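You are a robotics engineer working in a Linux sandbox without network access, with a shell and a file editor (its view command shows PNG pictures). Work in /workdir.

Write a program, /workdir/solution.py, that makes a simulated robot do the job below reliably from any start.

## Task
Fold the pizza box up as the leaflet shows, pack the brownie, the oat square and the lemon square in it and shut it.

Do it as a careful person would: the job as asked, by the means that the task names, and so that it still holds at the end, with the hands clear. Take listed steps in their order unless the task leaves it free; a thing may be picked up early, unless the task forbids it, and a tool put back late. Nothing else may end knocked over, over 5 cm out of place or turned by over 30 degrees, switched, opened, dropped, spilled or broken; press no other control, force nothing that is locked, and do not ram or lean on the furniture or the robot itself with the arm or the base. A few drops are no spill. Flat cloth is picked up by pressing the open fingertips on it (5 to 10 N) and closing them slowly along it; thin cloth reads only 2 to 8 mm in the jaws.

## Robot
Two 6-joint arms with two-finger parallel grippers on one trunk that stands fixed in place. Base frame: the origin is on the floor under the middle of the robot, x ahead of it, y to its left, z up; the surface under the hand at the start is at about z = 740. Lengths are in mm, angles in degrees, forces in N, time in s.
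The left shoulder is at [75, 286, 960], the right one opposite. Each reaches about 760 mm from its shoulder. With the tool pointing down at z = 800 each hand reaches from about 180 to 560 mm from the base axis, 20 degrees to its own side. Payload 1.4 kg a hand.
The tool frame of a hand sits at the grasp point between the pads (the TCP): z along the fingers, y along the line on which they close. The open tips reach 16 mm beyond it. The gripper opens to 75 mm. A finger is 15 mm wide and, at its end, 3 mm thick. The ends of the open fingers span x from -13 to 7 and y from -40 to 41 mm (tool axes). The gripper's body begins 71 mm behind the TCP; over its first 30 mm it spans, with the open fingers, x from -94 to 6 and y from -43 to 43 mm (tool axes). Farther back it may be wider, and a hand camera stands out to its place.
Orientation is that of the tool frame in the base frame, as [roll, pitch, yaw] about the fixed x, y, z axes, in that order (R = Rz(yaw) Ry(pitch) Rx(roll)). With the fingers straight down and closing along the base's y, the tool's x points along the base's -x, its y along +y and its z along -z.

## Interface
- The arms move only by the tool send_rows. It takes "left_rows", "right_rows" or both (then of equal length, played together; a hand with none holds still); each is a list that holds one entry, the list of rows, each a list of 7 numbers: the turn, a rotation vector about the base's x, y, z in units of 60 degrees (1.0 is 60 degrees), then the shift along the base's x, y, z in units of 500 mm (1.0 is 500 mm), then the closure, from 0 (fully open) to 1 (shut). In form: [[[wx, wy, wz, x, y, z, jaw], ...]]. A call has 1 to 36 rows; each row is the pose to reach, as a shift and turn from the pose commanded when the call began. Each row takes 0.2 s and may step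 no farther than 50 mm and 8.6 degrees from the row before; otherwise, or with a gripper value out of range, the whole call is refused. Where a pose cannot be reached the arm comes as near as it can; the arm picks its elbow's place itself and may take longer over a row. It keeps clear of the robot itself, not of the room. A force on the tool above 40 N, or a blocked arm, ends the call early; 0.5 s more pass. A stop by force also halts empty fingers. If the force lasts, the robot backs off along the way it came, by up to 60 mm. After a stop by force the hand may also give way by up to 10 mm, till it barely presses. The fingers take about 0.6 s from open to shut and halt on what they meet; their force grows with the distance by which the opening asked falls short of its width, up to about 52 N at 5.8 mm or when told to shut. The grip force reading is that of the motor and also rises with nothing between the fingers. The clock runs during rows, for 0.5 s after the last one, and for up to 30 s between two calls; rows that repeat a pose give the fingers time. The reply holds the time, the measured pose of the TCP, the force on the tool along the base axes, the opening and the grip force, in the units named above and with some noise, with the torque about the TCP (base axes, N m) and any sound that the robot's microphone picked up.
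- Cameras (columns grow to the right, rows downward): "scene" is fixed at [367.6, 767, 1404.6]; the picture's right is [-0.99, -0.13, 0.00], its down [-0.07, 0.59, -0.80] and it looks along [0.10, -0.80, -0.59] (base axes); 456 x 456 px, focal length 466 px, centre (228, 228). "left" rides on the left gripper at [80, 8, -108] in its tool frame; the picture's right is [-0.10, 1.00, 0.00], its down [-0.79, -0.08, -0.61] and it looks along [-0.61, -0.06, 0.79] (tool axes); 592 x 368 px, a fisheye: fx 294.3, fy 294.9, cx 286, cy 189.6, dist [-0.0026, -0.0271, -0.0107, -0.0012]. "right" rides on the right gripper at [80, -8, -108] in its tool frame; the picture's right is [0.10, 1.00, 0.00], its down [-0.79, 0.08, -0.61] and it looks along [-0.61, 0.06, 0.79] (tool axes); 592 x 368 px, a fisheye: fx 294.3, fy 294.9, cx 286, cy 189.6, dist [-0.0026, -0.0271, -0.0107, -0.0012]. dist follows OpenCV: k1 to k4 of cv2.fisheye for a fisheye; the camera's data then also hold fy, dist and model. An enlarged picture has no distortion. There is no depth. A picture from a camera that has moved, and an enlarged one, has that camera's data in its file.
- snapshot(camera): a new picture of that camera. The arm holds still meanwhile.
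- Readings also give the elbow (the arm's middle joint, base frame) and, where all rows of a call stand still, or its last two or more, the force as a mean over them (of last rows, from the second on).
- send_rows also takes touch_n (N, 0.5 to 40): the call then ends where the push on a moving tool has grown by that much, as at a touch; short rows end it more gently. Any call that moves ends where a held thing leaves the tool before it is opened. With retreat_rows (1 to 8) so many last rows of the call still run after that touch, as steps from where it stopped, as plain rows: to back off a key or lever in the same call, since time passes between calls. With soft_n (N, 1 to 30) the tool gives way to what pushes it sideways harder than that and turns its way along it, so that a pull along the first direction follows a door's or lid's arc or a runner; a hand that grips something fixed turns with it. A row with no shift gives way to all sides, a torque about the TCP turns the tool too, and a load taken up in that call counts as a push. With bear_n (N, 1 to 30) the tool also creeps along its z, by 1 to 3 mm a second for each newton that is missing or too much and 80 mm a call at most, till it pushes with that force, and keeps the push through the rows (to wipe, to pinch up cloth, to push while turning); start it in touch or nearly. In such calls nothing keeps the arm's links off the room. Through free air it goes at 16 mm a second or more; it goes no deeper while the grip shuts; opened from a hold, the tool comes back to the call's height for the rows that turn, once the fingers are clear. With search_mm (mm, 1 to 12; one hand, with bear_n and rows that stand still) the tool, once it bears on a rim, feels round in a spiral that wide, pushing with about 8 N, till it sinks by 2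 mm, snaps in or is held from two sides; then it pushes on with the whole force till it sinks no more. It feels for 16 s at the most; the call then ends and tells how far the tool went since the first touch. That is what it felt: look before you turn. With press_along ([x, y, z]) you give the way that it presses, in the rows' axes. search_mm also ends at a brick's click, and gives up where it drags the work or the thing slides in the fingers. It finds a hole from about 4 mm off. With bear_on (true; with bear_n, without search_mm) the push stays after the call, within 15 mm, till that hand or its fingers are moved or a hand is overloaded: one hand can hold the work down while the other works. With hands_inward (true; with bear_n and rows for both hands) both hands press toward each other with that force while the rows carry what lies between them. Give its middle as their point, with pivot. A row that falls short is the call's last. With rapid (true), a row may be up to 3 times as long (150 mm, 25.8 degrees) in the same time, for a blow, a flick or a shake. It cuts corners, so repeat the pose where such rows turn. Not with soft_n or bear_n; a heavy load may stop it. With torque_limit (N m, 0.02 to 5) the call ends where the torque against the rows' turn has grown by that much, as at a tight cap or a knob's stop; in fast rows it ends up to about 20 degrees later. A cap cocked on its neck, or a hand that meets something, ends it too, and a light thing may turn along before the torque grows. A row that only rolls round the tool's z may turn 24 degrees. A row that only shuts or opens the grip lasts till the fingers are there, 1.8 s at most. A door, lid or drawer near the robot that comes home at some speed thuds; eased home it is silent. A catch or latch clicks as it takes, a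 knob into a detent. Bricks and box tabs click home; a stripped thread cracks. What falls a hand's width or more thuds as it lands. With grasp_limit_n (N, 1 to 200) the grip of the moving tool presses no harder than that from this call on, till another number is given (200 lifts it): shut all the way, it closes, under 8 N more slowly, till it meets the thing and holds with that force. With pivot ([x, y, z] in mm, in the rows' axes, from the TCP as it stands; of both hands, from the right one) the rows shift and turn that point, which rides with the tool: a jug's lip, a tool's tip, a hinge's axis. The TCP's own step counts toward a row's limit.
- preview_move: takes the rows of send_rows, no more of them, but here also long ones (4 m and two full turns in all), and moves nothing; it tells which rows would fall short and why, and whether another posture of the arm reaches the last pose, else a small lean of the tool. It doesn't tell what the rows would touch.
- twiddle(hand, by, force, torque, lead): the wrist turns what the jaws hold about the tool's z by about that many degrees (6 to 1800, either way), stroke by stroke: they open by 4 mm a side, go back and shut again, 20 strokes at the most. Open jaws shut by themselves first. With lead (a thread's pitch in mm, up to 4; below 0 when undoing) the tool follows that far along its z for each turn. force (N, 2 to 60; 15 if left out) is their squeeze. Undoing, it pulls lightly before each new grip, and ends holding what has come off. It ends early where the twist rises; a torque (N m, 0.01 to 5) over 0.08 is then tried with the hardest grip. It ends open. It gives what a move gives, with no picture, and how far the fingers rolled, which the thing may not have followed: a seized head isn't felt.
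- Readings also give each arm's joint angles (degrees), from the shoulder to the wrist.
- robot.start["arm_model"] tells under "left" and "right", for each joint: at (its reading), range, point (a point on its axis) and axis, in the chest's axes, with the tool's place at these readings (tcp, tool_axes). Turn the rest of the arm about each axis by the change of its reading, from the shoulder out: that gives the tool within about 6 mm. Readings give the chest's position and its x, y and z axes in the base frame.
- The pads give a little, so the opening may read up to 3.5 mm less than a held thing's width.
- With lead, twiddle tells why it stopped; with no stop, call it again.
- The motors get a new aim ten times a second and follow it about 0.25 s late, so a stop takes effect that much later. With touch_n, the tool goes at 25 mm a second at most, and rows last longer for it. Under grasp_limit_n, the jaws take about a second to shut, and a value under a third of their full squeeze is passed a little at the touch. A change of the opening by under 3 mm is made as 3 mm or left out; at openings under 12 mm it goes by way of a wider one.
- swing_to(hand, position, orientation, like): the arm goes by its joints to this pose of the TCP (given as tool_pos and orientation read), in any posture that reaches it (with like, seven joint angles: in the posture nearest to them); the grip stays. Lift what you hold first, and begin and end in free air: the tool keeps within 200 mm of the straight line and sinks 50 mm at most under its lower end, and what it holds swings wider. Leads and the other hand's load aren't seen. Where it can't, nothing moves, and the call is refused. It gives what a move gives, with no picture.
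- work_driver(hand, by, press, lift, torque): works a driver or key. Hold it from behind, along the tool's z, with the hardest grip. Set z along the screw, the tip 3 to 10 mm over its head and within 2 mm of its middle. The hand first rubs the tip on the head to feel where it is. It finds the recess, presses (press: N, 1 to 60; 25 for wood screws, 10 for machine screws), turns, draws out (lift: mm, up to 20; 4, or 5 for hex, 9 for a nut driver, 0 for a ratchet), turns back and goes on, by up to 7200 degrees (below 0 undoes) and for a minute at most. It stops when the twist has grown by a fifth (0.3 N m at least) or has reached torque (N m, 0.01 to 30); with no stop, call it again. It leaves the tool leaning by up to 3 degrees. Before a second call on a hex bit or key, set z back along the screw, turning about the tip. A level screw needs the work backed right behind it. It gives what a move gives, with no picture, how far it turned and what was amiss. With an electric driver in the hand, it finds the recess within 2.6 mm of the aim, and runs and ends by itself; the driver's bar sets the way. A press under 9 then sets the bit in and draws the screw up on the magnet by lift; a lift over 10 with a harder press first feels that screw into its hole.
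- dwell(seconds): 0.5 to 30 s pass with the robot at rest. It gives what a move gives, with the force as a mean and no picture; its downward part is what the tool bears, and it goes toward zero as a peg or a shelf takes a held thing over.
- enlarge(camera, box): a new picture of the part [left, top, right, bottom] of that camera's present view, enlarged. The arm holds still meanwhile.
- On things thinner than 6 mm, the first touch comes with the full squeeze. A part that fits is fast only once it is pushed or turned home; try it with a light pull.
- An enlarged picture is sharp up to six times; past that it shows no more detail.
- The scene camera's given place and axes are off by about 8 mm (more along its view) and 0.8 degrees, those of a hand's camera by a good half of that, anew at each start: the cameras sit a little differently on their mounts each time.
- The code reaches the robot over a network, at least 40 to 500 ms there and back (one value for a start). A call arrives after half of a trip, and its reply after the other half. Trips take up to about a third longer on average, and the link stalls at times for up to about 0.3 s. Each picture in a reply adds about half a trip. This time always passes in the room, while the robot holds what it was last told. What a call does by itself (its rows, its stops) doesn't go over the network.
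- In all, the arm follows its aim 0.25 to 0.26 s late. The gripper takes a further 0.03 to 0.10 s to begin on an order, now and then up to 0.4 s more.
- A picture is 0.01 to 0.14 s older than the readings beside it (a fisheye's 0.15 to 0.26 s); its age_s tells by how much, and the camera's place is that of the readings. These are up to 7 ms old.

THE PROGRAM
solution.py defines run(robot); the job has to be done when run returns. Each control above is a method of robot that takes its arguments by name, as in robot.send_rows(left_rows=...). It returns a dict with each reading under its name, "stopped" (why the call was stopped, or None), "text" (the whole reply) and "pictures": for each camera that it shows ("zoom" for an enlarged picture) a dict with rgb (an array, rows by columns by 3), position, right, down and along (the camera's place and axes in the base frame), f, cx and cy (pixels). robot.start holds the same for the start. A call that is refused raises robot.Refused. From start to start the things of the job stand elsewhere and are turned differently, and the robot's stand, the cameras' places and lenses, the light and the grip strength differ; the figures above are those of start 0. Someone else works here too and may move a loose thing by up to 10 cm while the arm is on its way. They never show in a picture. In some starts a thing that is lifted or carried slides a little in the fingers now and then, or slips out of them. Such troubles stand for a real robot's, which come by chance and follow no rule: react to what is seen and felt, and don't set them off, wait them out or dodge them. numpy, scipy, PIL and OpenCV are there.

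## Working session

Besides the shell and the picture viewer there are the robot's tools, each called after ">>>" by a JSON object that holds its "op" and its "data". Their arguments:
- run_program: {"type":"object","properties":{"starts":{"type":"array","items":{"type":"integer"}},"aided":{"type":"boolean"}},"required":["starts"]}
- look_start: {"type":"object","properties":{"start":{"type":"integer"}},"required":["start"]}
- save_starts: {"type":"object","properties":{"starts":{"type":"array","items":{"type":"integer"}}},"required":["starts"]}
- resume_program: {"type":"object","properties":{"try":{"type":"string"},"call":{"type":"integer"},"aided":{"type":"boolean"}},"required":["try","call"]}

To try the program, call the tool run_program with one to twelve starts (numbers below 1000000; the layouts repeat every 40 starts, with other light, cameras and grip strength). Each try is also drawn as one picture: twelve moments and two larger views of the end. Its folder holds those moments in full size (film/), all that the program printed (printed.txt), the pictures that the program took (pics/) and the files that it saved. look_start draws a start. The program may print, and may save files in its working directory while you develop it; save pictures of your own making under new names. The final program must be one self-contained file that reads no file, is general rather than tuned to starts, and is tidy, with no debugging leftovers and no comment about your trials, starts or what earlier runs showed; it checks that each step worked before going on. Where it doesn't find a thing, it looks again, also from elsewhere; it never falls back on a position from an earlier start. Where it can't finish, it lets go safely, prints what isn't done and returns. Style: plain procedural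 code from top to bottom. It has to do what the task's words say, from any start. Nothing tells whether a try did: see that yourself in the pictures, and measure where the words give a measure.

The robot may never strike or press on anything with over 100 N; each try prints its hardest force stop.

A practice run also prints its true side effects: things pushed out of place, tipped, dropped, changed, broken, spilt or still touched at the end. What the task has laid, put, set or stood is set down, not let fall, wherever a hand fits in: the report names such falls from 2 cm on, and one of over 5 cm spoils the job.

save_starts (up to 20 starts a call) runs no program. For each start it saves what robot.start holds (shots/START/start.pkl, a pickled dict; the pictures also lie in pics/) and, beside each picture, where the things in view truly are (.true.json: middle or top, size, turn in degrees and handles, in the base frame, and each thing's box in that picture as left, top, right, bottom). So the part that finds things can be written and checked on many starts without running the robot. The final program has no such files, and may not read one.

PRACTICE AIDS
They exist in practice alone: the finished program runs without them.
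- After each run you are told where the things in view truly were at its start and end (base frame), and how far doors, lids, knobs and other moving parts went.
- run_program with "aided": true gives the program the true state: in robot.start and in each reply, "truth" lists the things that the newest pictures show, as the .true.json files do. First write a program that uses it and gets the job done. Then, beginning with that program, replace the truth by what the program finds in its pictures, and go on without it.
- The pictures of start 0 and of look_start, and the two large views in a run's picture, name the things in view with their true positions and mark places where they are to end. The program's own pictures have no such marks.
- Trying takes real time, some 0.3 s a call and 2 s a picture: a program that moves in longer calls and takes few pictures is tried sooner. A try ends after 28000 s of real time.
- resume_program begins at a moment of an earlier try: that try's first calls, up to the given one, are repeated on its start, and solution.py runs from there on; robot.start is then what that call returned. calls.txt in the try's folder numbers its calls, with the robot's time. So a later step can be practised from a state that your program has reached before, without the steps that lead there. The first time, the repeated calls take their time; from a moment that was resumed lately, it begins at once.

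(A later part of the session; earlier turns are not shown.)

>>> {"op": "run_program", "data": {"starts": [200,202,205,207,213,217,218,222,224,229,231,235]}}

```text
start 200: the program ran to its end; ended at 1756 s after 664 calls; force stops 1, the hardest at 40 N; side effects: none; picture: runs/076_start200/film.png
truly, at the start (base frame, mm): pizza box middle [409.0, 74.0, 741.0], turned -52.0 degrees; brownie middle [450.0, -248.0, 761.0], turned -69.0 degrees; pizza box inside top [411.0, 75.0, 743.0], turned -52.0 degrees; oat square middle [536.0, -222.0, 761.0], turned -79.0 degrees; lemon square middle [622.0, -196.0, 761.0], turned -70.0 degrees; pizza box left front ear middle [263.0, 87.0, 741.0], turned to -0.0 degrees (shut 90.0, open 0.0); pizza box front wall middle [326.0, 9.0, 741.0], turned to -0.0 degrees (shut 90.0, open 0.0); pizza box wall top middle [305.0, -7.0, 741.0], turned to -0.0 degrees (shut 90.0, open 0.0); pizza box inner wall middle [284.0, -24.0, 741.0], turned to -0.0 degrees (shut 90.0, open 0.0); pizza box left side middle [348.0, 153.0, 741.0], turned to -0.0 degrees (shut 90.0, open 0.0); pizza box right front ear middle [386.0, -71.0, 741.0], turned to -0.0 degrees (shut 90.0, open 0.0); pizza box left back ear middle [430.0, 217.0, 741.0], turned to 0.0 degrees (shut 90.0, open 0.0); pizza box right side middle [471.0, -5.0, 741.0], turned to -0.0 degrees (shut 90.0, open 0.0); pizza box back wall middle [492.0, 138.0, 741.0], turned to -0.0 degrees (shut 90.0, open 0.0); blue tray middle [464.0, -538.0, 755.0], turned -90.0 degrees; sponge rack middle [364.0, -750.0, 769.0], turned -87.0 degrees
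truly, at the end (base frame, mm): pizza box middle [422.0, 125.0, 741.0], turned -89.0 degrees; pizza box inside top [424.0, 125.0, 743.0], turned -89.0 degrees; seal ring middle [399.0, 493.0, 762.0], turned -90.0 degrees; carbon cartridge middle [439.0, 345.0, 790.0], turned -90.0 degrees; seal ring middle [399.0, 585.0, 762.0], turned -90.0 degrees; seal board middle [399.0, 585.0, 750.0], turned -90.0 degrees; mineral cartridge middle [524.0, 345.0, 790.0], turned -90.0 degrees; pizza box left side middle [421.0, 202.0, 765.0], turned to 89.6 degrees (shut 90.0, open 0.0); pizza box left lid wing middle [423.0, 198.0, 766.0], turned to 87.7 degrees (shut 90.0, open 0.0); pizza box wall top middle [344.0, 124.0, 789.0], turned to 79.7 degrees (shut 90.0, open 0.0); blue tray middle [464.0, -538.0, 755.0], turned -90.0 degrees; pizza box front wall middle [340.0, 124.0, 765.0], turned to 89.5 degrees (shut 90.0, open 0.0); pizza box inner wall middle [347.0, 124.0, 766.0], turned to 99.3 degrees (shut 90.0, open 0.0); serving board middle [536.0, -222.0, 746.0], turned -73.0 degrees; pizza box lid flap middle [356.0, 124.0, 762.0], turned to 103.2 degrees (shut 90.0, open 0.0); filter base middle [560.0, 585.0, 774.0], turned -90.0 degrees
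truly, parts that move: pizza box left front ear turns from 90 (shut) to 0 (open) degrees: -0 at the start, -9.8 to 164.3 on the way, 89.6 at the end; pizza box front wall turns from 90 (shut) to 0 (open) degrees: -0 at the start, -0.1 to 91.5 on the way, 89.5 at the end; pizza box wall top turns from 90 (shut) to 0 (open) degrees: -0 at the start, -0.1 to 90.8 on the way, 79.7 at the end; pizza box inner wall turns from 90 (shut) to 0 (open) degrees: -0 at the start, -0.1 to 110 on the way, 99.3 at the end; pizza box left side turns from 90 (shut) to 0 (open) degrees: -0 at the start, -0 to 141 on the way, 89.6 at the end; pizza box right front ear turns from 90 (shut) to 0 (open) degrees: -0 at the start, -11.6 to 162.5 on the way, 89.6 at the end; pizza box left back ear turns from 90 (shut) to 0 (open) degrees: 0 at the start, -10.1 to 162.1 on the way, 91.6 at the end; pizza box right side turns from 90 (shut) to 0 (open) degrees: -0 at the start, -0 to 141.5 on the way, 89.5 at the end

start 202: the program ran to its end; ended at 1420 s after 526 calls; force stops 1, the hardest at 40 N; side effects: none; picture: runs/076_start202/film.png
truly, at the start (base frame, mm): pizza box middle [385.0, 136.0, 741.0], turned -58.0 degrees; brownie middle [510.0, -57.0, 761.0], turned -149.0 degrees; pizza box inside top [386.0, 137.0, 743.0], turned -58.0 degrees; oat square middle [551.0, -138.0, 761.0], turned -159.0 degrees; lemon square middle [593.0, -218.0, 761.0], turned -150.0 degrees; pizza box front wall middle [295.0, 81.0, 741.0], turned to -0.0 degrees (shut 90.0, open 0.0); pizza box left front ear middle [241.0, 165.0, 741.0], turned to -0.0 degrees (shut 90.0, open 0.0); pizza box wall top middle [272.0, 67.0, 741.0], turned to -0.0 degrees (shut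 90.0, open 0.0); pizza box left side middle [333.0, 222.0, 741.0], turned to -0.0 degrees (shut 90.0, open 0.0); pizza box inner wall middle [250.0, 53.0, 741.0], turned to -0.0 degrees (shut 90.0, open 0.0); pizza box right front ear middle [346.0, -5.0, 741.0], turned to -0.0 degrees (shut 90.0, open 0.0); pizza box right side middle [437.0, 51.0, 741.0], turned to -0.0 degrees (shut 90.0, open 0.0); serving board middle [551.0, -138.0, 746.0], turned -153.0 degrees; pizza box back wall middle [475.0, 192.0, 741.0], turned to -0.0 degrees (shut 90.0, open 0.0); pizza box left back ear middle [422.0, 276.0, 741.0], turned to 0.0 degrees (shut 90.0, open 0.0); pizza box right back ear middle [527.0, 106.0, 741.0], turned to 0.0 degrees (shut 90.0, open 0.0)
truly, at the end (base frame, mm): pizza box middle [380.0, 152.0, 741.0], turned -86.0 degrees; pizza box inside top [382.0, 152.0, 743.0], turned -86.0 degrees; carbon cartridge middle [389.0, 395.0, 790.0], turned -90.0 degrees; seal ring middle [349.0, 543.0, 762.0], turned -90.0 degrees; mineral cartridge middle [474.0, 395.0, 790.0], turned -90.0 degrees; seal board middle [349.0, 635.0, 750.0], turned -90.0 degrees; blue tray middle [414.0, -488.0, 755.0], turned -90.0 degrees; pizza box left side middle [375.0, 229.0, 765.0], turned to 89.6 degrees (shut 90.0, open 0.0); pizza box left lid wing middle [378.0, 225.0, 766.0], turned to 87.7 degrees (shut 90.0, open 0.0); sediment cartridge middle [559.0, 397.0, 790.0], turned -92.0 degrees; pizza box wall top middle [302.0, 147.0, 789.0], turned to 78.1 degrees (shut 90.0, open 0.0); filter base middle [510.0, 635.0, 774.0], turned -90.0 degrees; pizza box inner wall middle [305.0, 147.0, 767.0], turned to 100.9 degrees (shut 90.0, open 0.0); pizza box front wall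 middle [298.0, 147.0, 765.0], turned to 89.5 degrees (shut 90.0, open 0.0); pizza box lid flap middle [314.0, 148.0, 762.0], turned to 103.3 degrees (shut 90.0, open 0.0); pizza box lid middle [384.0, 152.0, 785.0], turned to 92.3 degrees (shut 90.0, open 0.0)
truly, parts that move: pizza box front wall turns from 90 (shut) to 0 (open) degrees: -0 at the start, -7.4 to 90.6 on the way, 89.5 at the end; pizza box left front ear turns from 90 (shut) to 0 (open) degrees: -0 at the start, -31.1 to 164.8 on the way, 89.6 at the end; pizza box wall top turns from 90 (shut) to 0 (open) degrees: -0 at the start, -0.1 to 93.5 on the way, 78.1 at the end; pizza box left side turns from 90 (shut) to 0 (open) degrees: -0 at the start, -0 to 149.6 on the way, 89.6 at the end; pizza box inner wall turns from 90 (shut) to 0 (open) degrees: -0 at the start, -0 to 111.3 on the way, 100.9 at the end; pizza box right front ear turns from 90 (shut) to 0 (open) degrees: -0 at the start, -33.5 to 165.4 on the way, 89.6 at the end; pizza box right side turns from 90 (shut) to 0 (open) degrees: -0 at the start, -0 to 150.3 on the way, 89.5 at the end; pizza box back wall turns from 90 (shut) to 0 (open) degrees: -0 at the start, -1.7 to 90.6 on the way, 90.6 at the end

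start 205: the program ran to its end; ended at 1245 s after 498 calls; force stops 1, the hardest at 40 N; side effects: none; picture: runs/076_start205/film.png
truly, at the start (base frame, mm): pizza box middle [356.0, 114.0, 741.0], turned -95.0 degrees; brownie middle [549.0, -105.0, 761.0], turned 153.0 degrees; pizza box inside top [357.0, 114.0, 743.0], turned -95.0 degrees; oat square middle [503.0, -183.0, 761.0], turned 143.0 degrees; lemon square middle [458.0, -260.0, 761.0], turned 152.0 degrees; pizza box front wall middle [251.0, 124.0, 741.0], turned to -0.0 degrees (shut 90.0, open 0.0); pizza box right side middle [346.0, 14.0, 741.0], turned to 0.0 degrees (shut 90.0, open 0.0); pizza box wall top middle [224.0, 126.0, 741.0], turned to -0.0 degrees (shut 90.0, open 0.0); pizza box right front ear middle [239.0, 25.0, 741.0], turned to -0.0 degrees (shut 90.0, open 0.0); pizza box left side middle [365.0, 214.0, 741.0], turned to -0.0 degrees (shut 90.0, open 0.0); pizza box inner wall middle [198.0, 129.0, 741.0], turned to -0.0 degrees (shut 90.0, open 0.0); pizza box back wall middle [460.0, 104.0, 741.0], turned to -0.0 degrees (shut 90.0, open 0.0); pizza box left front ear middle [258.0, 224.0, 741.0], turned to -0.0 degrees (shut 90.0, open 0.0); serving board middle [503.0, -183.0, 746.0], turned 149.0 degrees; pizza box right back ear middle [450.0, 4.0, 741.0], turned to 0.0 degrees (shut 90.0, open 0.0); pizza box left back ear middle [469.0, 203.0, 741.0], turned to 0.0 degrees (shut 90.0, open 0.0)
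truly, at the end (base frame, mm): pizza box inside top [382.0, 121.0, 743.0], turned -97.0 degrees; seal ring middle [349.0, 493.0, 762.0], turned -90.0 degrees; carbon cartridge middle [389.0, 345.0, 790.0], turned -90.0 degrees; seal board middle [349.0, 585.0, 750.0], turned -90.0 degrees; mineral cartridge middle [474.0, 345.0, 790.0], turned -90.0 degrees; pizza box left side middle [390.0, 197.0, 765.0], turned to 89.6 degrees (shut 90.0, open 0.0); pizza box left lid wing middle [392.0, 193.0, 766.0], turned to 87.7 degrees (shut 90.0, open 0.0); blue tray middle [414.0, -538.0, 755.0], turned -90.0 degrees; pizza box wall top middle [303.0, 131.0, 789.0], turned to 79.1 degrees (shut 90.0, open 0.0); filter base middle [510.0, 585.0, 774.0], turned -90.0 degrees; sediment cartridge middle [559.0, 345.0, 790.0], turned -90.0 degrees; pizza box front wall middle [299.0, 131.0, 765.0], turned to 89.5 degrees (shut 90.0, open 0.0); pizza box inner wall middle [306.0, 130.0, 767.0], turned to 99.9 degrees (shut 90.0, open 0.0); serving board middle [503.0, -183.0, 746.0], turned 149.0 degrees; pizza box lid middle [385.0, 120.0, 785.0], turned to 92.3 degrees (shut 90.0, open 0.0); pizza box back wall middle [461.0, 111.0, 765.0], turned to 90.6 degrees (shut 90.0, open 0.0)
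truly, parts that move: pizza box front wall turns from 90 (shut) to 0 (open) degrees: -0 at the start, -5.7 to 90.7 on the way, 89.5 at the end; pizza box right side turns from 90 (shut) to 0 (open) degrees: 0 at the start, 0 to 149.8 on the way, 89.6 at the end; pizza box wall top turns from 90 (shut) to 0 (open) degrees: -0 at the start, -0.1 to 93 on the way, 79.1 at the end; pizza box right front ear turns from 90 (shut) to 0 (open) degrees: -0 at the start, -31.7 to 165.3 on the way, 89.6 at the end; pizza box left side turns from 90 (shut) to 0 (open) degrees: -0 at the start, -0 to 150.1 on the way, 89.6 at the end; pizza box inner wall turns from 90 (shut) to 0 (open) degrees: -0 at the start, -0 to 111 on the way, 99.9 at the end; pizza box back wall turns from 90 (shut) to 0 (open) degrees: -0 at the start, -1.7 to 90.6 on the way, 90.6 at the end; pizza box left front ear turns from 90 (shut) to 0 (open) degrees: -0 at the start, -32.3 to 164.7 on the way, 89.6 at the end

start 207: the program ran to its end; ended at 1613 s after 559 calls; force stops 1, the hardest at 40 N; side effects: none; picture: runs/076_start207/film.png
truly, at the start (base frame, mm): pizza box middle [330.0, 112.0, 741.0], turned -57.0 degrees; brownie middle [413.0, -107.0, 761.0], turned -130.0 degrees; pizza box inside top [331.0, 113.0, 743.0], turned -57.0 degrees; oat square middle [478.0, -169.0, 761.0], turned -140.0 degrees; lemon square middle [542.0, -232.0, 761.0], turned -131.0 degrees; pizza box left side middle [275.0, 196.0, 741.0], turned to 0.0 degrees (shut 90.0, open 0.0); pizza box front wall middle [242.0, 55.0, 741.0], turned to -0.0 degrees (shut 90.0, open 0.0); pizza box right side middle [385.0, 29.0, 741.0], turned to -0.0 degrees (shut 90.0, open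 0.0); pizza box wall top middle [219.0, 40.0, 741.0], turned to -0.0 degrees (shut 90.0, open 0.0); pizza box back wall middle [418.0, 170.0, 741.0], turned to -0.0 degrees (shut 90.0, open 0.0); pizza box left front ear middle [185.0, 138.0, 741.0], turned to -0.0 degrees (shut 90.0, open 0.0); pizza box inner wall middle [197.0, 26.0, 741.0], turned to -0.0 degrees (shut 90.0, open 0.0); pizza box right front ear middle [295.0, -30.0, 741.0], turned to -0.0 degrees (shut 90.0, open 0.0); pizza box left back ear middle [363.0, 253.0, 741.0], turned to 0.0 degrees (shut 90.0, open 0.0); pizza box right back ear middle [472.0, 86.0, 741.0], turned to 0.0 degrees (shut 90.0, open 0.0); serving board middle [478.0, -169.0, 746.0], turned -134.0 degrees
truly, at the end (base frame, mm): pizza box middle [361.0, 148.0, 741.0], turned -91.0 degrees; pizza box inside top [363.0, 148.0, 743.0], turned -91.0 degrees; carbon cartridge middle [339.0, 395.0, 790.0], turned -90.0 degrees; mineral cartridge middle [424.0, 395.0, 790.0], turned -90.0 degrees; seal board middle [299.0, 635.0, 750.0], turned -90.0 degrees; blue tray middle [364.0, -488.0, 755.0], turned -90.0 degrees; sediment cartridge middle [509.0, 395.0, 790.0], turned -90.0 degrees; pizza box left side middle [363.0, 225.0, 765.0], turned to 90.0 degrees (shut 90.0, open 0.0); pizza box left front ear middle [284.0, 196.0, 765.0], turned to 89.6 degrees (shut 90.0, open 0.0); pizza box left lid wing middle [365.0, 221.0, 766.0], turned to 87.8 degrees (shut 90.0, open 0.0); filter base middle [460.0, 635.0, 774.0], turned -90.0 degrees; pizza box wall top middle [283.0, 149.0, 788.0], turned to 90.8 degrees (shut 90.0, open 0.0); serving board middle [486.0, -185.0, 746.0], turned -135.0 degrees; pizza box front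 wall middle [280.0, 149.0, 765.0], turned to 89.4 degrees (shut 90.0, open 0.0); pizza box lid flap middle [295.0, 149.0, 762.0], turned to 103.2 degrees (shut 90.0, open 0.0); pizza box lid middle [366.0, 148.0, 785.0], turned to 92.3 degrees (shut 90.0, open 0.0)
truly, parts that move: pizza box left side turns from 90 (shut) to 0 (open) degrees: 0 at the start, 0 to 150.6 on the way, 90 at the end; pizza box front wall turns from 90 (shut) to 0 (open) degrees: -0 at the start, -4.7 to 90.7 on the way, 89.4 at the end; pizza box right side turns from 90 (shut) to 0 (open) degrees: -0 at the start, -0 to 144.9 on the way, 89.6 at the end; pizza box wall top turns from 90 (shut) to 0 (open) degrees: -0 at the start, -0.1 to 94 on the way, 90.8 at the end; pizza box back wall turns from 90 (shut) to 0 (open) degrees: -0 at the start, -1.6 to 90 on the way, 90 at the end; pizza box left front ear turns from 90 (shut) to 0 (open) degrees: -0 at the start, -34.7 to 164.7 on the way, 89.6 at the end; pizza box inner wall turns from 90 (shut) to 0 (open) degrees: -0 at the start, -0 to 109.4 on the way, 88.3 at the end; pizza box right front ear turns from 90 (shut) to 0 (open) degrees: -0 at the start, -20.4 to 158.8 on the way, 89.6 at the end

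start 213: the program ran to its end; ended at 562 s after 209 calls; force stops 0; side effects: none; picture: runs/076_start213/film.png
truly, at the start (base frame, mm): pizza box middle [309.0, 126.0, 741.0], turned -96.0 degrees; brownie middle [392.0, -90.0, 761.0], turned 91.0 degrees; pizza box inside top [310.0, 126.0, 743.0], turned -96.0 degrees; oat square middle [302.0, -86.0, 761.0], turned 81.0 degrees; lemon square middle [212.0, -82.0, 761.0], turned 90.0 degrees; serving board middle [302.0, -86.0, 746.0], turned 87.0 degrees; pizza box left side middle [319.0, 226.0, 741.0], turned to -0.0 degrees (shut 90.0, open 0.0); pizza box front wall middle [204.0, 137.0, 741.0], turned to -0.0 degrees (shut 90.0, open 0.0); pizza box right side middle [299.0, 27.0, 741.0], turned to -0.0 degrees (shut 90.0, open 0.0); pizza box back wall middle [413.0, 116.0, 741.0], turned to -0.0 degrees (shut 90.0, open 0.0); pizza box wall top middle [177.0, 139.0, 741.0], turned to -0.0 degrees (shut 90.0, open 0.0); pizza box left front ear middle [212.0, 236.0, 741.0], turned to -0.0 degrees (shut 90.0, open 0.0); pizza box left back ear middle [423.0, 215.0, 741.0], turned to 0.0 degrees (shut 90.0, open 0.0); pizza box right front ear middle [192.0, 37.0, 741.0], turned to -0.0 degrees (shut 90.0, open 0.0); pizza box right back ear middle [403.0, 16.0, 741.0], turned to 0.0 degrees (shut 90.0, open 0.0); pizza box inner wall middle [151.0, 142.0, 741.0], turned to 0.0 degrees (shut 90.0, open 0.0)
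truly, at the end (base frame, mm): pizza box middle [341.0, 133.0, 741.0], turned -99.0 degrees; brownie middle [392.0, -90.0, 761.0], turned 91.0 degrees; pizza box inside top [342.0, 133.0, 743.0], turned -99.0 degrees; oat square middle [302.0, -86.0, 761.0], turned 81.0 degrees; lemon square middle [212.0, -82.0, 761.0], turned 90.0 degrees; pizza box left side middle [353.0, 210.0, 765.0], turned to 86.8 degrees (shut 90.0, open 0.0); pizza box left back ear middle [456.0, 199.0, 765.0], turned to -10.6 degrees (shut 90.0, open 0.0); pizza box left front ear middle [269.0, 193.0, 767.0], turned to 87.3 degrees (shut 90.0, open 0.0); pizza box back wall middle [445.0, 117.0, 742.0], turned to 0.0 degrees (shut 90.0, open 0.0); pizza box right side middle [329.0, 56.0, 765.0], turned to 87.0 degrees (shut 90.0, open 0.0); pizza box right back ear middle [431.0, 35.0, 765.0], turned to -12.3 degrees (shut 90.0, open 0.0); pizza box front wall middle [237.0, 149.0, 742.0], turned to 0.3 degrees (shut 90.0, open 0.0); pizza box wall top middle [210.0, 153.0, 742.0], turned to -0.1 degrees (shut 90.0, open 0.0); pizza box right front ear middle [223.0, 66.0, 765.0], turned to -12.1 degrees (shut 90.0, open 0.0); pizza box lid middle [544.0, 102.0, 742.0], turned to -0.0 degrees (shut 90.0, open 0.0); pizza box left lid wing middle [560.0, 190.0, 742.0], turned to 0.1 degrees (shut 90.0, open 0.0)
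truly, parts that move: pizza box left side turns from 90 (shut) to 0 (open) degrees: -0 at the start, -0 to 149.3 on the way, 86.8 at the end; pizza box front wall turns from 90 (shut) to 0 (open) degrees: -0 at the start, -0 to 0.6 on the way, 0.3 at the end; pizza box right side turns from 90 (shut) to 0 (open) degrees: -0 at the start, -0 to 149.4 on the way, 87 at the end; pizza box back wall turns from 90 (shut) to 0 (open) degrees: -0 at the start, -0.4 to 0.2 on the way, 0 at the end; pizza box wall top turns from 90 (shut) to 0 (open) degrees: -0 at the start, -0.1 to -0 on the way, -0.1 at the end; pizza box left front ear turns from 90 (shut) to 0 (open) degrees: -0 at the start, -29.9 to 165.4 on the way, 87.3 at the end; pizza box left back ear turns from 90 (shut) to 0 (open) degrees: 0 at the start, -30.3 to 0.8 on the way, -10.6 at the end; pizza box right front ear turns from 90 (shut) to 0 (open) degrees: -0 at the start, -30.6 to 0.1 on the way, -12.1 at the end

start 217: the program ran to its end; ended at 461 s after 189 calls; force stops 0; side effects: none; picture: runs/076_start217/film.png
truly, at the start (base frame, mm): pizza box middle [313.0, 240.0, 741.0], turned -108.0 degrees; brownie middle [542.0, -64.0, 761.0], turned 157.0 degrees; pizza box inside top [315.0, 239.0, 743.0], turned -108.0 degrees; oat square middle [501.0, -144.0, 761.0], turned 147.0 degrees; lemon square middle [460.0, -224.0, 761.0], turned 156.0 degrees; pizza box back wall middle [414.0, 208.0, 741.0], turned to -0.0 degrees (shut 90.0, open 0.0); blue tray middle [314.0, -438.0, 755.0], turned -90.0 degrees; pizza box right back ear middle [382.0, 113.0, 741.0], turned to 0.0 degrees (shut 90.0, open 0.0); pizza box right side middle [283.0, 145.0, 741.0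], turned to -0.0 degrees (shut 90.0, open 0.0); soap dispenser middle [444.0, -615.0, 789.0], turned -90.0 degrees; pizza box left back ear middle [444.0, 303.0, 741.0], turned to 0.0 degrees (shut 90.0, open 0.0); pizza box left side middle [344.0, 335.0, 741.0], turned to -0.0 degrees (shut 90.0, open 0.0); pizza box lid middle [509.0, 177.0, 741.0], turned to 0.0 degrees (shut 90.0, open 0.0); pizza box right lid wing middle [484.0, 90.0, 741.0], turned to 0.0 degrees (shut 90.0, open 0.0); pizza box front wall middle [213.0, 272.0, 741.0], turned to -0.0 degrees (shut 90.0, open 0.0); sponge rack middle [214.0, -650.0, 769.0], turned -87.0 degrees
truly, at the end (base frame, mm): pizza box middle [383.0, 212.0, 741.0], turned -75.0 degrees; brownie middle [542.0, -64.0, 761.0], turned 157.0 degrees; pizza box inside top [385.0, 212.0, 743.0], turned -75.0 degrees; oat square middle [501.0, -144.0, 761.0], turned 147.0 degrees; lemon square middle [460.0, -224.0, 761.0], turned 156.0 degrees; pizza box left side middle [363.0, 287.0, 765.0], turned to 86.5 degrees (shut 90.0, open 0.0); pizza box left back ear middle [462.0, 320.0, 765.0], turned to -13.7 degrees (shut 90.0, open 0.0); pizza box right side middle [403.0, 136.0, 765.0], turned to 86.3 degrees (shut 90.0, open 0.0); pizza box back wall middle [485.0, 239.0, 742.0], turned to 0.0 degrees (shut 90.0, open 0.0); pizza box left front ear middle [258.0, 266.0, 765.0], turned to -13.4 degrees (shut 90.0, open 0.0); pizza box right back ear middle [505.0, 158.0, 765.0], turned to -11.4 degrees (shut 90.0, open 0.0); mineral cartridge middle [374.0, 445.0, 790.0], turned -90.0 degrees; pizza box front wall middle [281.0, 185.0, 742.0], turned to 0.4 degrees (shut 90.0, open 0.0); sediment cartridge middle [459.0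, 445.0, 790.0], turned -90.0 degrees; pizza box wall top middle [255.0, 178.0, 742.0], turned to -0.1 degrees (shut 90.0, open 0.0); pizza box right front ear middle [301.0, 103.0, 765.0], turned to -11.1 degrees (shut 90.0, open 0.0)
truly, parts that move: pizza box back wall turns from 90 (shut) to 0 (open) degrees: -0 at the start, -0.1 to 0.2 on the way, 0 at the end; pizza box right back ear turns from 90 (shut) to 0 (open) degrees: 0 at the start, -31 to 0.5 on the way, -11.4 at the end; pizza box right side turns from 90 (shut) to 0 (open) degrees: -0 at the start, -0 to 149.4 on the way, 86.3 at the end; pizza box left back ear turns from 90 (shut) to 0 (open) degrees: 0 at the start, -34.7 to 0.6 on the way, -13.7 at the end; pizza box left side turns from 90 (shut) to 0 (open) degrees: -0 at the start, -0 to 150.3 on the way, 86.5 at the end; pizza box lid turns from 90 (shut) to 0 (open) degrees: 0 at the start, -0.2 to 0 on the way, -0 at the end; pizza box right lid wing turns from 90 (shut) to 0 (open) degrees: 0 at the start, 0 to 0.1 on the way, 0.1 at the end; pizza box front wall turns from 90 (shut) to 0 (open) degrees: -0 at the start, -0 to 0.6 on the way, 0.4 at the end

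start 218: the program ran to its end; ended at 2033 s after 775 calls; force stops 4, the hardest at 40 N; side effects: none; picture: runs/076_start218/film.png
truly, at the start (base frame, mm): pizza box middle [446.0, 228.0, 741.0], turned -88.0 degrees; brownie middle [457.0, -174.0, 761.0], turned -20.0 degrees; pizza box inside top [448.0, 228.0, 743.0], turned -88.0 degrees; oat square middle [494.0, -92.0, 761.0], turned -30.0 degrees; lemon square middle [531.0, -10.0, 761.0], turned -21.0 degrees; pizza box front wall middle [341.0, 224.0, 741.0], turned to -0.0 degrees (shut 90.0, open 0.0); pizza box wall top middle [314.0, 223.0, 741.0], turned to -0.0 degrees (shut 90.0, open 0.0); pizza box inner wall middle [288.0, 222.0, 741.0], turned to -0.0 degrees (shut 90.0, open 0.0); pizza box right front ear middle [343.0, 124.0, 741.0], turned to -0.0 degrees (shut 90.0, open 0.0); pizza box right side middle [450.0, 128.0, 741.0], turned to -0.0 degrees (shut 90.0, open 0.0); pizza box left front ear middle [335.0, 324.0, 741.0], turned to -0.0 degrees (shut 90.0, open 0.0); pizza box left side middle [442.0, 328.0, 741.0], turned to -0.0 degrees (shut 90.0, open 0.0); pizza box back wall middle [552.0, 232.0, 741.0], turned to -0.0 degrees (shut 90.0, open 0.0); pizza box right back ear middle [555.0, 132.0, 741.0], turned to 0.0 degrees (shut 90.0, open 0.0); blue tray middle [464.0, -438.0, 755.0], turned -90.0 degrees; carbon cartridge middle [439.0, 445.0, 790.0], turned -90.0 degrees
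truly, at the end (base frame, mm): pizza box middle [312.0, 85.0, 741.0], turned -59.0 degrees; brownie middle [364.0, 63.0, 752.0], turned 32.0 degrees; pizza box inside top [313.0, 85.0, 743.0], turned -59.0 degrees; oat square middle [320.0, 132.0, 752.0], turned -58.0 degrees; lemon square middle [295.0, 65.0, 752.0], turned 36.0 degrees; pizza box lid flap middle [484.0, 188.0, 896.0], turned to 102.2 degrees (shut 90.0, open 0.0); pizza box left lid wing middle [406.0, 239.0, 840.0], turned to 48.5 degrees (shut 90.0, open 0.0); pizza box lid middle [456.0, 171.0, 829.0], turned to 11.1 degrees (shut 90.0, open 0.0); pizza box right lid wing middle [488.0, 98.0, 842.0], turned to 66.9 degrees (shut 90.0, open 0.0); pizza box left back ear middle [352.0, 167.0, 765.0], turned to 93.7 degrees (shut 90.0, open 0.0); pizza box back wall middle [398.0, 136.0, 756.0], turned to 38.4 degrees (shut 90.0, open 0.0); pizza box left side middle [272.0, 151.0, 765.0], turned to 89.2 degrees (shut 90.0, open 0.0); pizza box right back ear middle [404.0, 81.0, 765.0], turned to 92.5 degrees (shut 90.0, open 0.0); carbon cartridge middle [439.0, 445.0, 790.0], turned -90.0 degrees; mineral cartridge middle [524.0, 445.0, 790.0], turned -90.0 degrees; pizza box wall top middle [244.0, 44.0, 789.0], turned to 89.7 degrees (shut 90.0, open 0.0)
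truly, parts that move: pizza box front wall turns from 90 (shut) to 0 (open) degrees: -0 at the start, -0.2 to 90.7 on the way, 89.4 at the end; pizza box wall top turns from 90 (shut) to 0 (open) degrees: -0 at the start, -0.1 to 92.2 on the way, 89.7 at the end; pizza box inner wall turns from 90 (shut) to 0 (open) degrees: -0 at the start, -0 to 111.7 on the way, 89.4 at the end; pizza box right front ear turns from 90 (shut) to 0 (open) degrees: -0 at the start, -36 to 165.6 on the way, 89.6 at the end; pizza box right side turns from 90 (shut) to 0 (open) degrees: -0 at the start, -0 to 151.2 on the way, 89.2 at the end; pizza box left front ear turns from 90 (shut) to 0 (open) degrees: -0 at the start, -31.5 to 162.5 on the way, 89.6 at the end; pizza box left side turns from 90 (shut) to 0 (open) degrees: -0 at the start, -0 to 149.7 on the way, 89.2 at the end; pizza box back wall turns from 90 (shut) to 0 (open) degrees: -0 at the start, -1.7 to 90.3 on the way, 38.4 at the end

start 222: the program ran to its end; ended at 1644 s after 654 calls; force stops 0; side effects: none; picture: runs/076_start222/film.png
truly, at the start (base frame, mm): pizza box middle [295.0, 7.0, 741.0], turned -78.0 degrees; brownie middle [380.0, -222.0, 761.0], turned 171.0 degrees; pizza box inside top [297.0, 8.0, 743.0], turned -78.0 degrees; oat square middle [361.0, -310.0, 761.0], turned 161.0 degrees; lemon square middle [341.0, -398.0, 761.0], turned 170.0 degrees; pizza box right side middle [316.0, -91.0, 741.0], turned to -0.0 degrees (shut 90.0, open 0.0); pizza box front wall middle [192.0, -14.0, 741.0], turned to -0.0 degrees (shut 90.0, open 0.0); pizza box right front ear middle [211.0, -112.0, 741.0], turned to -0.0 degrees (shut 90.0, open 0.0); pizza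 box wall top middle [166.0, -19.0, 741.0], turned to -0.0 degrees (shut 90.0, open 0.0); pizza box inner wall middle [140.0, -25.0, 741.0], turned to -0.0 degrees (shut 90.0, open 0.0); pizza box left side middle [275.0, 105.0, 741.0], turned to 0.0 degrees (shut 90.0, open 0.0); pizza box back wall middle [399.0, 29.0, 741.0], turned to -0.0 degrees (shut 90.0, open 0.0); pizza box right back ear middle [418.0, -69.0, 741.0], turned to 0.0 degrees (shut 90.0, open 0.0); serving board middle [361.0, -310.0, 746.0], turned 167.0 degrees; pizza box left front ear middle [170.0, 84.0, 741.0], turned to -0.0 degrees (shut 90.0, open 0.0); pizza box left back ear middle [378.0, 126.0, 741.0], turned to 0.0 degrees (shut 90.0, open 0.0)
truly, at the end (base frame, mm): pizza box middle [363.0, 64.0, 741.0], turned -86.0 degrees; pizza box inside top [365.0, 64.0, 743.0], turned -86.0 degrees; carbon cartridge middle [339.0, 295.0, 790.0], turned -90.0 degrees; seal ring middle [299.0, 443.0, 762.0], turned -90.0 degrees; serving board middle [360.0, -313.0, 746.0], turned 168.0 degrees; mineral cartridge middle [424.0, 295.0, 790.0], turned -90.0 degrees; seal board middle [299.0, 535.0, 750.0], turned -90.0 degrees; sediment cartridge middle [509.0, 295.0, 790.0], turned -90.0 degrees; pizza box left side middle [358.0, 140.0, 765.0], turned to 89.6 degrees (shut 90.0, open 0.0); pizza box left lid wing middle [361.0, 137.0, 766.0], turned to 87.7 degrees (shut 90.0, open 0.0); filter base middle [460.0, 535.0, 774.0], turned -90.0 degrees; pizza box wall top middle [285.0, 59.0, 789.0], turned to 77.7 degrees (shut 90.0, open 0.0); blue tray middle [364.0, -588.0, 755.0], turned -90.0 degrees; pizza box inner wall middle [289.0, 59.0, 767.0], turned to 101.2 degrees (shut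 90.0, open 0.0); pizza box front wall middle [282.0, 58.0, 765.0], turned to 89.5 degrees (shut 90.0, open 0.0); pizza box lid middle [368.0, 64.0, 785.0], turned to 92.3 degrees (shut 90.0, open 0.0)
truly, parts that move: pizza box right side turns from 90 (shut) to 0 (open) degrees: -0 at the start, -0 to 141.4 on the way, 89.7 at the end; pizza box front wall turns from 90 (shut) to 0 (open) degrees: -0 at the start, -0.1 to 91.3 on the way, 89.5 at the end; pizza box right front ear turns from 90 (shut) to 0 (open) degrees: -0 at the start, -15.9 to 164.4 on the way, 89.6 at the end; pizza box wall top turns from 90 (shut) to 0 (open) degrees: -0 at the start, -0.1 to 92.3 on the way, 77.7 at the end; pizza box inner wall turns from 90 (shut) to 0 (open) degrees: -0 at the start, -0 to 111 on the way, 101.2 at the end; pizza box left side turns from 90 (shut) to 0 (open) degrees: 0 at the start, 0 to 141.4 on the way, 89.6 at the end; pizza box back wall turns from 90 (shut) to 0 (open) degrees: -0 at the start, -1.6 to 89.9 on the way, 89.9 at the end; pizza box right back ear turns from 90 (shut) to 0 (open) degrees: 0 at the start, -15.9 to 163.1 on the way, 92.9 at the end

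start 224: the program ran to its end; ended at 1865 s after 691 calls; force stops 1, the hardest at 40 N; side effects: none; picture: runs/076_start224/film.png
truly, at the start (base frame, mm): pizza box middle [378.0, 63.0, 741.0], turned -122.0 degrees; brownie middle [414.0, -251.0, 761.0], turned 76.0 degrees; pizza box inside top [379.0, 63.0, 743.0], turned -122.0 degrees; oat square middle [329.0, -223.0, 761.0], turned 66.0 degrees; lemon square middle [243.0, -195.0, 761.0], turned 75.0 degrees; pizza box right front ear middle [234.0, 36.0, 741.0], turned to -0.0 degrees (shut 90.0, open 0.0); pizza box right side middle [324.0, -21.0, 741.0], turned to -0.0 degrees (shut 90.0, open 0.0); pizza box front wall middle [289.0, 120.0, 741.0], turned to -0.0 degrees (shut 90.0, open 0.0); pizza box wall top middle [266.0, 134.0, 741.0], turned to -0.0 degrees (shut 90.0, open 0.0); pizza box inner wall middle [244.0, 148.0, 741.0], turned to 0.0 degrees (shut 90.0, open 0.0); serving board middle [329.0, -223.0, 746.0], turned 72.0 degrees; pizza box right back ear middle [413.0, -77.0, 741.0], turned to 0.0 degrees (shut 90.0, open 0.0); pizza box back wall middle [467.0, 7.0, 741.0], turned to -0.0 degrees (shut 90.0, open 0.0); pizza box left front ear middle [341.0, 205.0, 741.0], turned to -0.0 degrees (shut 90.0, open 0.0); pizza box left side middle [432.0, 148.0, 741.0], turned to -0.0 degrees (shut 90.0, open 0.0); carbon cartridge middle [289.0, 295.0, 790.0], turned -90.0 degrees
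truly, at the end (base frame, mm): pizza box middle [310.0, 101.0, 741.0], turned -98.0 degrees; brownie middle [328.0, 57.0, 752.0], turned 79.0 degrees; pizza box inside top [311.0, 100.0, 743.0], turned -98.0 degrees; oat square middle [339.0, 134.0, 752.0], turned 81.0 degrees; lemon square middle [276.0, 104.0, 752.0], turned 83.0 degrees; pizza box lid flap middle [451.0, 80.0, 929.0], turned to 84.2 degrees (shut 90.0, open 0.0); pizza box left lid wing middle [444.0, 164.0, 856.0], turned to 55.3 degrees (shut 90.0, open 0.0); pizza box lid middle [445.0, 81.0, 848.0], turned to 26.4 degrees (shut 90.0, open 0.0); pizza box right lid wing middle [419.0, 5.0, 856.0], turned to 67.8 degrees (shut 90.0, open 0.0); pizza box left back ear middle [393.0, 139.0, 765.0], turned to 92.3 degrees (shut 90.0, open 0.0); mineral cartridge middle [374.0, 295.0, 790.0], turned -90.0 degrees; pizza box left side middle [321.0, 177.0, 765.0], turned to 88.8 degrees (shut 90.0, open 0.0); sediment cartridge middle [459.0, 295.0, 790.0], turned -90.0 degrees; gooseneck spout middle [550.0, 295.0, 841.0], turned -90.0 degrees; pizza box back wall middle [407.0, 86.0, 759.0], turned to 46.0 degrees (shut 90.0, open 0.0); carbon cartridge middle [289.0, 295.0, 790.0], turned -90.0 degrees
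truly, parts that move: pizza box right front ear turns from 90 (shut) to 0 (open) degrees: -0 at the start, -15.6 to 166 on the way, 89.6 at the end; pizza box right side turns from 90 (shut) to 0 (open) degrees: -0 at the start, -0 to 143.2 on the way, 89.4 at the end; pizza box front wall turns from 90 (shut) to 0 (open) degrees: -0 at the start, -4.3 to 90.8 on the way, 89.5 at the end; pizza box wall top turns from 90 (shut) to 0 (open) degrees: -0 at the start, -0.1 to 87.8 on the way, 77.9 at the end; pizza box inner wall turns from 90 (shut) to 0 (open) degrees: 0 at the start, -0.1 to 111.2 on the way, 101.1 at the end; pizza box right back ear turns from 90 (shut) to 0 (open) degrees: 0 at the start, -15.8 to 163.9 on the way, 93.4 at the end; pizza box back wall turns from 90 (shut) to 0 (open) degrees: -0 at the start, -1.6 to 82.1 on the way, 46 at the end; pizza box left front ear turns from 90 (shut) to 0 (open) degrees: -0 at the start, -20.1 to 164.2 on the way, 89.6 at the end

start 229: the program ran to its end; ended at 1427 s after 568 calls; force stops 0; side effects: none; picture: runs/076_start229/film.png
truly, at the start (base frame, mm): pizza box middle [326.0, 95.0, 741.0], turned -100.0 degrees; brownie middle [335.0, -342.0, 761.0], turned -10.0 degrees; pizza box inside top [327.0, 95.0, 743.0], turned -100.0 degrees; oat square middle [357.0, -255.0, 761.0], turned -20.0 degrees; lemon square middle [379.0, -168.0, 761.0], turned -11.0 degrees; serving board middle [357.0, -255.0, 746.0], turned -14.0 degrees; pizza box right side middle [308.0, -4.0, 741.0], turned to -0.0 degrees (shut 90.0, open 0.0); pizza box right front ear middle [202.0, 15.0, 741.0], turned to -0.0 degrees (shut 90.0, open 0.0); pizza box front wall middle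 [222.0, 113.0, 741.0], turned to -0.0 degrees (shut 90.0, open 0.0); pizza box wall top middle [196.0, 118.0, 741.0], turned to -0.0 degrees (shut 90.0, open 0.0); pizza box right back ear middle [411.0, -22.0, 741.0], turned to 0.0 degrees (shut 90.0, open 0.0); pizza box inner wall middle [169.0, 123.0, 741.0], turned to 0.0 degrees (shut 90.0, open 0.0); pizza box back wall middle [429.0, 77.0, 741.0], turned to -0.0 degrees (shut 90.0, open 0.0); pizza box left side middle [343.0, 194.0, 741.0], turned to -0.0 degrees (shut 90.0, open 0.0); pizza box left front ear middle [237.0, 212.0, 741.0], turned to -0.0 degrees (shut 90.0, open 0.0); pizza box left back ear middle [446.0, 175.0, 741.0], turned to 0.0 degrees (shut 90.0, open 0.0)
truly, at the end (base frame, mm): pizza box inside top [384.0, 63.0, 743.0], turned -96.0 degrees; carbon cartridge middle [289.0, 295.0, 790.0], turned -90.0 degrees; mineral cartridge middle [374.0, 295.0, 790.0], turned -90.0 degrees; serving board middle [357.0, -255.0, 746.0], turned -14.0 degrees; seal board middle [249.0, 535.0, 750.0], turned -90.0 degrees; sediment cartridge middle [459.0, 295.0, 790.0], turned -90.0 degrees; filter base middle [410.0, 535.0, 774.0], turned -90.0 degrees; pizza box left side middle [390.0, 140.0, 765.0], turned to 89.9 degrees (shut 90.0, open 0.0); pizza box left lid wing middle [392.0, 136.0, 766.0], turned to 87.7 degrees (shut 90.0, open 0.0); gooseneck spout middle [550.0, 295.0, 841.0], turned -90.0 degrees; blue tray middle [314.0, -588.0, 755.0], turned -90.0 degrees; pizza box wall top middle [304.0, 71.0, 789.0], turned to 87.5 degrees (shut 90.0, open 0.0); pizza box front wall middle [301.0, 72.0, 765.0], turned to 89.4 degrees (shut 90.0, open 0.0); pizza box lid flap middle [316.0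, 70.0, 762.0], turned to 103.2 degrees (shut 90.0, open 0.0); pizza box lid middle [387.0, 63.0, 785.0], turned to 92.4 degrees (shut 90.0, open 0.0); spout stand middle [569.0, 295.0, 758.0], turned -90.0 degrees
truly, parts that move: pizza box right side turns from 90 (shut) to 0 (open) degrees: -0 at the start, -0 to 148.7 on the way, 89.8 at the end; pizza box right front ear turns from 90 (shut) to 0 (open) degrees: -0 at the start, -28.2 to 164 on the way, 89.6 at the end; pizza box front wall turns from 90 (shut) to 0 (open) degrees: -0 at the start, -0 to 90.8 on the way, 89.4 at the end; pizza box wall top turns from 90 (shut) to 0 (open) degrees: -0 at the start, -0.1 to 92.2 on the way, 87.5 at the end; pizza box right back ear turns from 90 (shut) to 0 (open) degrees: 0 at the start, -28.5 to 161.3 on the way, 90.3 at the end; pizza box inner wall turns from 90 (shut) to 0 (open) degrees: 0 at the start, 0 to 109.4 on the way, 91.6 at the end; pizza box back wall turns from 90 (shut) to 0 (open) degrees: -0 at the start, -1.7 to 83.8 on the way, 83.8 at the end; pizza box left side turns from 90 (shut) to 0 (open) degrees: -0 at the start, -0 to 147.8 on the way, 89.9 at the end

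start 231: the program ran to its end; ended at 1330 s after 494 calls; force stops 0; side effects: none; picture: runs/076_start231/film.png
truly, at the start (base frame, mm): pizza box middle [345.0, 261.0, 741.0], turned -99.0 degrees; brownie middle [495.0, 29.0, 761.0], turned -130.0 degrees; pizza box inside top [347.0, 260.0, 743.0], turned -99.0 degrees; oat square middle [559.0, -34.0, 761.0], turned -140.0 degrees; lemon square middle [624.0, -96.0, 761.0], turned -131.0 degrees; blue tray middle [364.0, -388.0, 755.0], turned -90.0 degrees; pizza box right side middle [330.0, 162.0, 741.0], turned to -0.0 degrees (shut 90.0, open 0.0); pizza box front wall middle [241.0, 276.0, 741.0], turned to -0.0 degrees (shut 90.0, open 0.0); pizza box right front ear middle [224.0, 178.0, 741.0], turned to -0.0 degrees (shut 90.0, open 0.0); pizza box back wall middle [449.0, 245.0, 741.0], turned to -0.0 degrees (shut 90.0, open 0.0); pizza box right back ear middle [434.0, 146.0, 741.0], turned to 0.0 degrees (shut 90.0, open 0.0); sponge rack middle [264.0, -600.0, 769.0], turned -87.0 degrees; pizza box wall top middle [215.0, 280.0, 741.0], turned to -0.0 degrees (shut 90.0, open 0.0); pizza box left side middle [360.0, 360.0, 741.0], turned to -0.0 degrees (shut 90.0, open 0.0); pizza box inner wall middle [188.0, 284.0, 741.0], turned to -0.0 degrees (shut 90.0, open 0.0); soap dispenser middle [494.0, -565.0, 789.0], turned -90.0 degrees
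truly, at the end (base frame, mm): pizza box middle [349.0, 168.0, 741.0], turned -91.0 degrees; pizza box inside top [351.0, 168.0, 743.0], turned -91.0 degrees; carbon cartridge middle [339.0, 495.0, 790.0], turned -90.0 degrees; mineral cartridge middle [424.0, 495.0, 790.0], turned -90.0 degrees; blue tray middle [364.0, -388.0, 755.0], turned -90.0 degrees; sediment cartridge middle [509.0, 495.0, 790.0], turned -90.0 degrees; pizza box left side middle [350.0, 244.0, 765.0], turned to 89.7 degrees (shut 90.0, open 0.0); pizza box left lid wing middle [352.0, 240.0, 766.0], turned to 87.7 degrees (shut 90.0, open 0.0); sponge rack middle [264.0, -600.0, 769.0], turned -87.0 degrees; pizza box wall top middle [271.0, 168.0, 789.0], turned to 78.3 degrees (shut 90.0, open 0.0); pizza box inner wall middle [274.0, 168.0, 767.0], turned to 100.6 degrees (shut 90.0, open 0.0); pizza box front wall middle [267.0, 168.0, 765.0], turned to 89.5 degrees (shut 90.0, open 0.0); pizza box lid flap middle [283.0, 168.0, 762.0], turned to 103.2 degrees (shut 90.0, open 0.0); pizza box lid middle [354.0, 167.0, 785.0], turned to 92.3 degrees (shut 90.0, open 0.0); soap dispenser middle [494.0, -565.0, 789.0], turned -90.0 degrees; gooseneck spout middle [601.0, 495.0, 841.0], turned -90.0 degrees
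truly, parts that move: pizza box right side turns from 90 (shut) to 0 (open) degrees: -0 at the start, -0 to 150.4 on the way, 89.5 at the end; pizza box front wall turns from 90 (shut) to 0 (open) degrees: -0 at the start, -0.1 to 90.7 on the way, 89.5 at the end; pizza box right front ear turns from 90 (shut) to 0 (open) degrees: -0 at the start, -34.4 to 164.9 on the way, 89.6 at the end; pizza box back wall turns from 90 (shut) to 0 (open) degrees: -0 at the start, -1.7 to 90.6 on the way, 90.6 at the end; pizza box right back ear turns from 90 (shut) to 0 (open) degrees: 0 at the start, -34.9 to 160 on the way, 91.4 at the end; pizza box wall top turns from 90 (shut) to 0 (open) degrees: -0 at the start, -0.1 to 93 on the way, 78.3 at the end; pizza box left side turns from 90 (shut) to 0 (open) degrees: -0 at the start, -0 to 150.5 on the way, 89.7 at the end; pizza box inner wall turns from 90 (shut) to 0 (open) degrees: -0 at the start, -0 to 110.7 on the way, 100.6 at the end

start 235: the program ran to its end; ended at 1471 s after 553 calls; force stops 0; side effects: none; picture: runs/076_start235/film.png
truly, at the start (base frame, mm): pizza box middle [308.0, 80.0, 741.0], turned -92.0 degrees; brownie middle [305.0, -133.0, 761.0], turned -139.0 degrees; pizza box inside top [310.0, 79.0, 743.0], turned -92.0 degrees; oat square middle [360.0, -205.0, 761.0], turned -149.0 degrees; lemon square middle [415.0, -276.0, 761.0], turned -140.0 degrees; serving board middle [360.0, -205.0, 746.0], turned -143.0 degrees; pizza box right side middle [305.0, -21.0, 741.0], turned to -0.0 degrees (shut 90.0, open 0.0); pizza box right front ear middle [198.0, -17.0, 741.0], turned to -0.0 degrees (shut 90.0, open 0.0); pizza box front wall middle [203.0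, 83.0, 741.0], turned to -0.0 degrees (shut 90.0, open 0.0); pizza box wall top middle [176.0, 83.0, 741.0], turned to -0.0 degrees (shut 90.0, open 0.0); pizza box inner wall middle [150.0, 84.0, 741.0], turned to 0.0 degrees (shut 90.0, open 0.0); pizza box right back ear middle [410.0, -23.0, 741.0], turned to 0.0 degrees (shut 90.0, open 0.0); pizza box back wall middle [414.0, 77.0, 741.0], turned to -0.0 degrees (shut 90.0, open 0.0); pizza box left side middle [311.0, 180.0, 741.0], turned to -0.0 degrees (shut 90.0, open 0.0); pizza box left front ear middle [204.0, 183.0, 741.0], turned to -0.0 degrees (shut 90.0, open 0.0); pizza box left back ear middle [416.0, 176.0, 741.0], turned to 0.0 degrees (shut 90.0, open 0.0)
truly, at the end (base frame, mm): pizza box middle [374.0, 95.0, 741.0], turned -104.0 degrees; pizza box inside top [375.0, 95.0, 743.0], turned -104.0 degrees; carbon cartridge middle [289.0, 345.0, 790.0], turned -90.0 degrees; seal ring middle [249.0, 493.0, 762.0], turned -90.0 degrees; mineral cartridge middle [374.0, 345.0, 790.0], turned -90.0 degrees; seal ring middle [249.0, 585.0, 762.0], turned -90.0 degrees; sediment cartridge middle [459.0, 345.0, 790.0], turned -90.0 degrees; serving board middle [360.0, -204.0, 746.0], turned -143.0 degrees; seal board middle [249.0, 585.0, 750.0], turned -90.0 degrees; blue tray middle [314.0, -538.0, 755.0], turned -90.0 degrees; filter base middle [410.0, 585.0, 774.0], turned -90.0 degrees; seal ring middle [249.0, 677.0, 762.0], turned -90.0 degrees; gooseneck spout middle [550.0, 345.0, 841.0], turned -90.0 degrees; pizza box left side middle [392.0, 170.0, 765.0], turned to 89.9 degrees (shut 90.0, open 0.0); pizza box wall top middle [298.0, 114.0, 789.0], turned to 84.5 degrees (shut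 90.0, open 0.0); pizza box left lid wing middle [394.0, 165.0, 766.0], turned to 87.8 degrees (shut 90.0, open 0.0)
truly, parts that move: pizza box right side turns from 90 (shut) to 0 (open) degrees: -0 at the start, -0 to 148 on the way, 89.9 at the end; pizza box right front ear turns from 90 (shut) to 0 (open) degrees: -0 at the start, -27.3 to 166.5 on the way, 89.6 at the end; pizza box front wall turns from 90 (shut) to 0 (open) degrees: -0 at the start, -3.3 to 90.6 on the way, 89.4 at the end; pizza box wall top turns from 90 (shut) to 0 (open) degrees: -0 at the start, -0.1 to 92.6 on the way, 84.5 at the end; pizza box inner wall turns from 90 (shut) to 0 (open) degrees: 0 at the start, 0 to 106.9 on the way, 94.6 at the end; pizza box right back ear turns from 90 (shut) to 0 (open) degrees: 0 at the start, -27.7 to 162.7 on the way, 92 at the end; pizza box back wall turns from 90 (shut) to 0 (open) degrees: -0 at the start, -1.7 to 90.6 on the way, 90.6 at the end; pizza box left side turns from 90 (shut) to 0 (open) degrees: -0 at the start, -0 to 150.1 on the way, 89.9 at the end
```

```bash
cd /workdir; for s in 213 217; do echo "== $s"; grep -v '^[0-9]*   \.' runs/076_start$s/out.txt | tail -32 | cut -c1-190; done
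```

```text
== 213
158 planned left score 34 n12 cpu7 t408 355,158,-122
161 glance r ok 1,1,-0
164 glance l ok -2,-1,-0
173 look r q0.64 357,158,-122 lfe85 ls87 lfe85
173 => plan_ear 1 -1
173 drag 357,158,-122 -> 340,130,-99
176 glance l ok -0,-0,-0
181 look l q0.87 339,133,-100 
181 drag 339,133,-100 -> 340,115,-99
183 glance l ok 1,-0,-0
188 look l q0.88 343,120,-99 
188 drag 343,120,-99 -> 340,130,-99
190 glance l ok 1,0,-0
195 look l q0.86 340,129,-99 
195 drag 340,129,-99 -> 340,115,-99
197 glance l ok 1,0,-0
202 look l q0.88 339,120,-99 
202 drag 339,120,-99 -> 340,130,-99
204 glance l ok 1,1,-0
209 look l q0.86 341,128,-99 
 sx, sy, end, *arrange(ideal, plan_ear, sx, sy))
                                     ~~~~~~~^^^^^^^^^^^^^^^^^^^^^^^^^
  File "solution.py", line 2104, in <lambda>
    old=globals()[name];globals()[name]=lambda *a,**k:f(old,*a,**k)
                                                      ~^^^^^^^^^^^^
  File "solution.py", line 2159, in _
    p=old(ideal,pl,*a);say(len(LOG),'planned',p[0] if isinstance(p[0],str) else 'both',f'score {sc[-1]:.0f} n{len(sc)} cpu{time.process_time()-t:.0f} t{S["reply"]["time"]:.0f}',fm(spot_of(S[
  File "solution.py", line 1163, in arrange
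    raise Unfinished('the arms do not reach the box')
<run_path>.Unfinished: the arms do not reach the box

209 end t562 cpu99 
== 217
146 planned left score 24 n1 cpu1 t350 344,247,-109
148 glance l ok 1,-1,-0
154 look l q0.88 345,248,-110 rs87 rfe-11 rbe-11
154 ===== folding the ears in cpu47
154 => plan_ear -1 -1
154 drag 345,248,-110 -> 355,235,-87
156 glance l ok 0,-2,-0
161 look l q0.85 354,233,-88 
161 drag 354,233,-88 -> 370,220,-87
163 glance l ok 1,-1,-0
168 look l q0.88 370,223,-88 
168 drag 370,223,-88 -> 370,235,-87
170 glance l ok 1,-2,-0
175 look l q0.90 369,230,-88 
175 drag 369,230,-88 -> 370,220,-87
177 glance l ok 1,-1,-0
182 look l q0.88 370,227,-87 
182 drag 370,227,-87 -> 385,205,-75
184 glance l ok 1,-0,0
189 look l q0.88 382,210,-76 
 sx, sy, end, *arrange(ideal, plan_ear, sx, sy))
                                     ~~~~~~~^^^^^^^^^^^^^^^^^^^^^^^^^
  File "solution.py", line 2104, in <lambda>
    old=globals()[name];globals()[name]=lambda *a,**k:f(old,*a,**k)
                                                      ~^^^^^^^^^^^^
  File "solution.py", line 2159, in _
    p=old(ideal,pl,*a);say(len(LOG),'planned',p[0] if isinstance(p[0],str) else 'both',f'score {sc[-1]:.0f} n{len(sc)} cpu{time.process_time()-t:.0f} t{S["reply"]["time"]:.0f}',fm(spot_of(S[
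  File "solution.py", line 1163, in arrange
    raise Unfinished('the arms do not reach the box')
<run_path>.Unfinished: the arms do not reach the box

189 end t461 cpu65 
```

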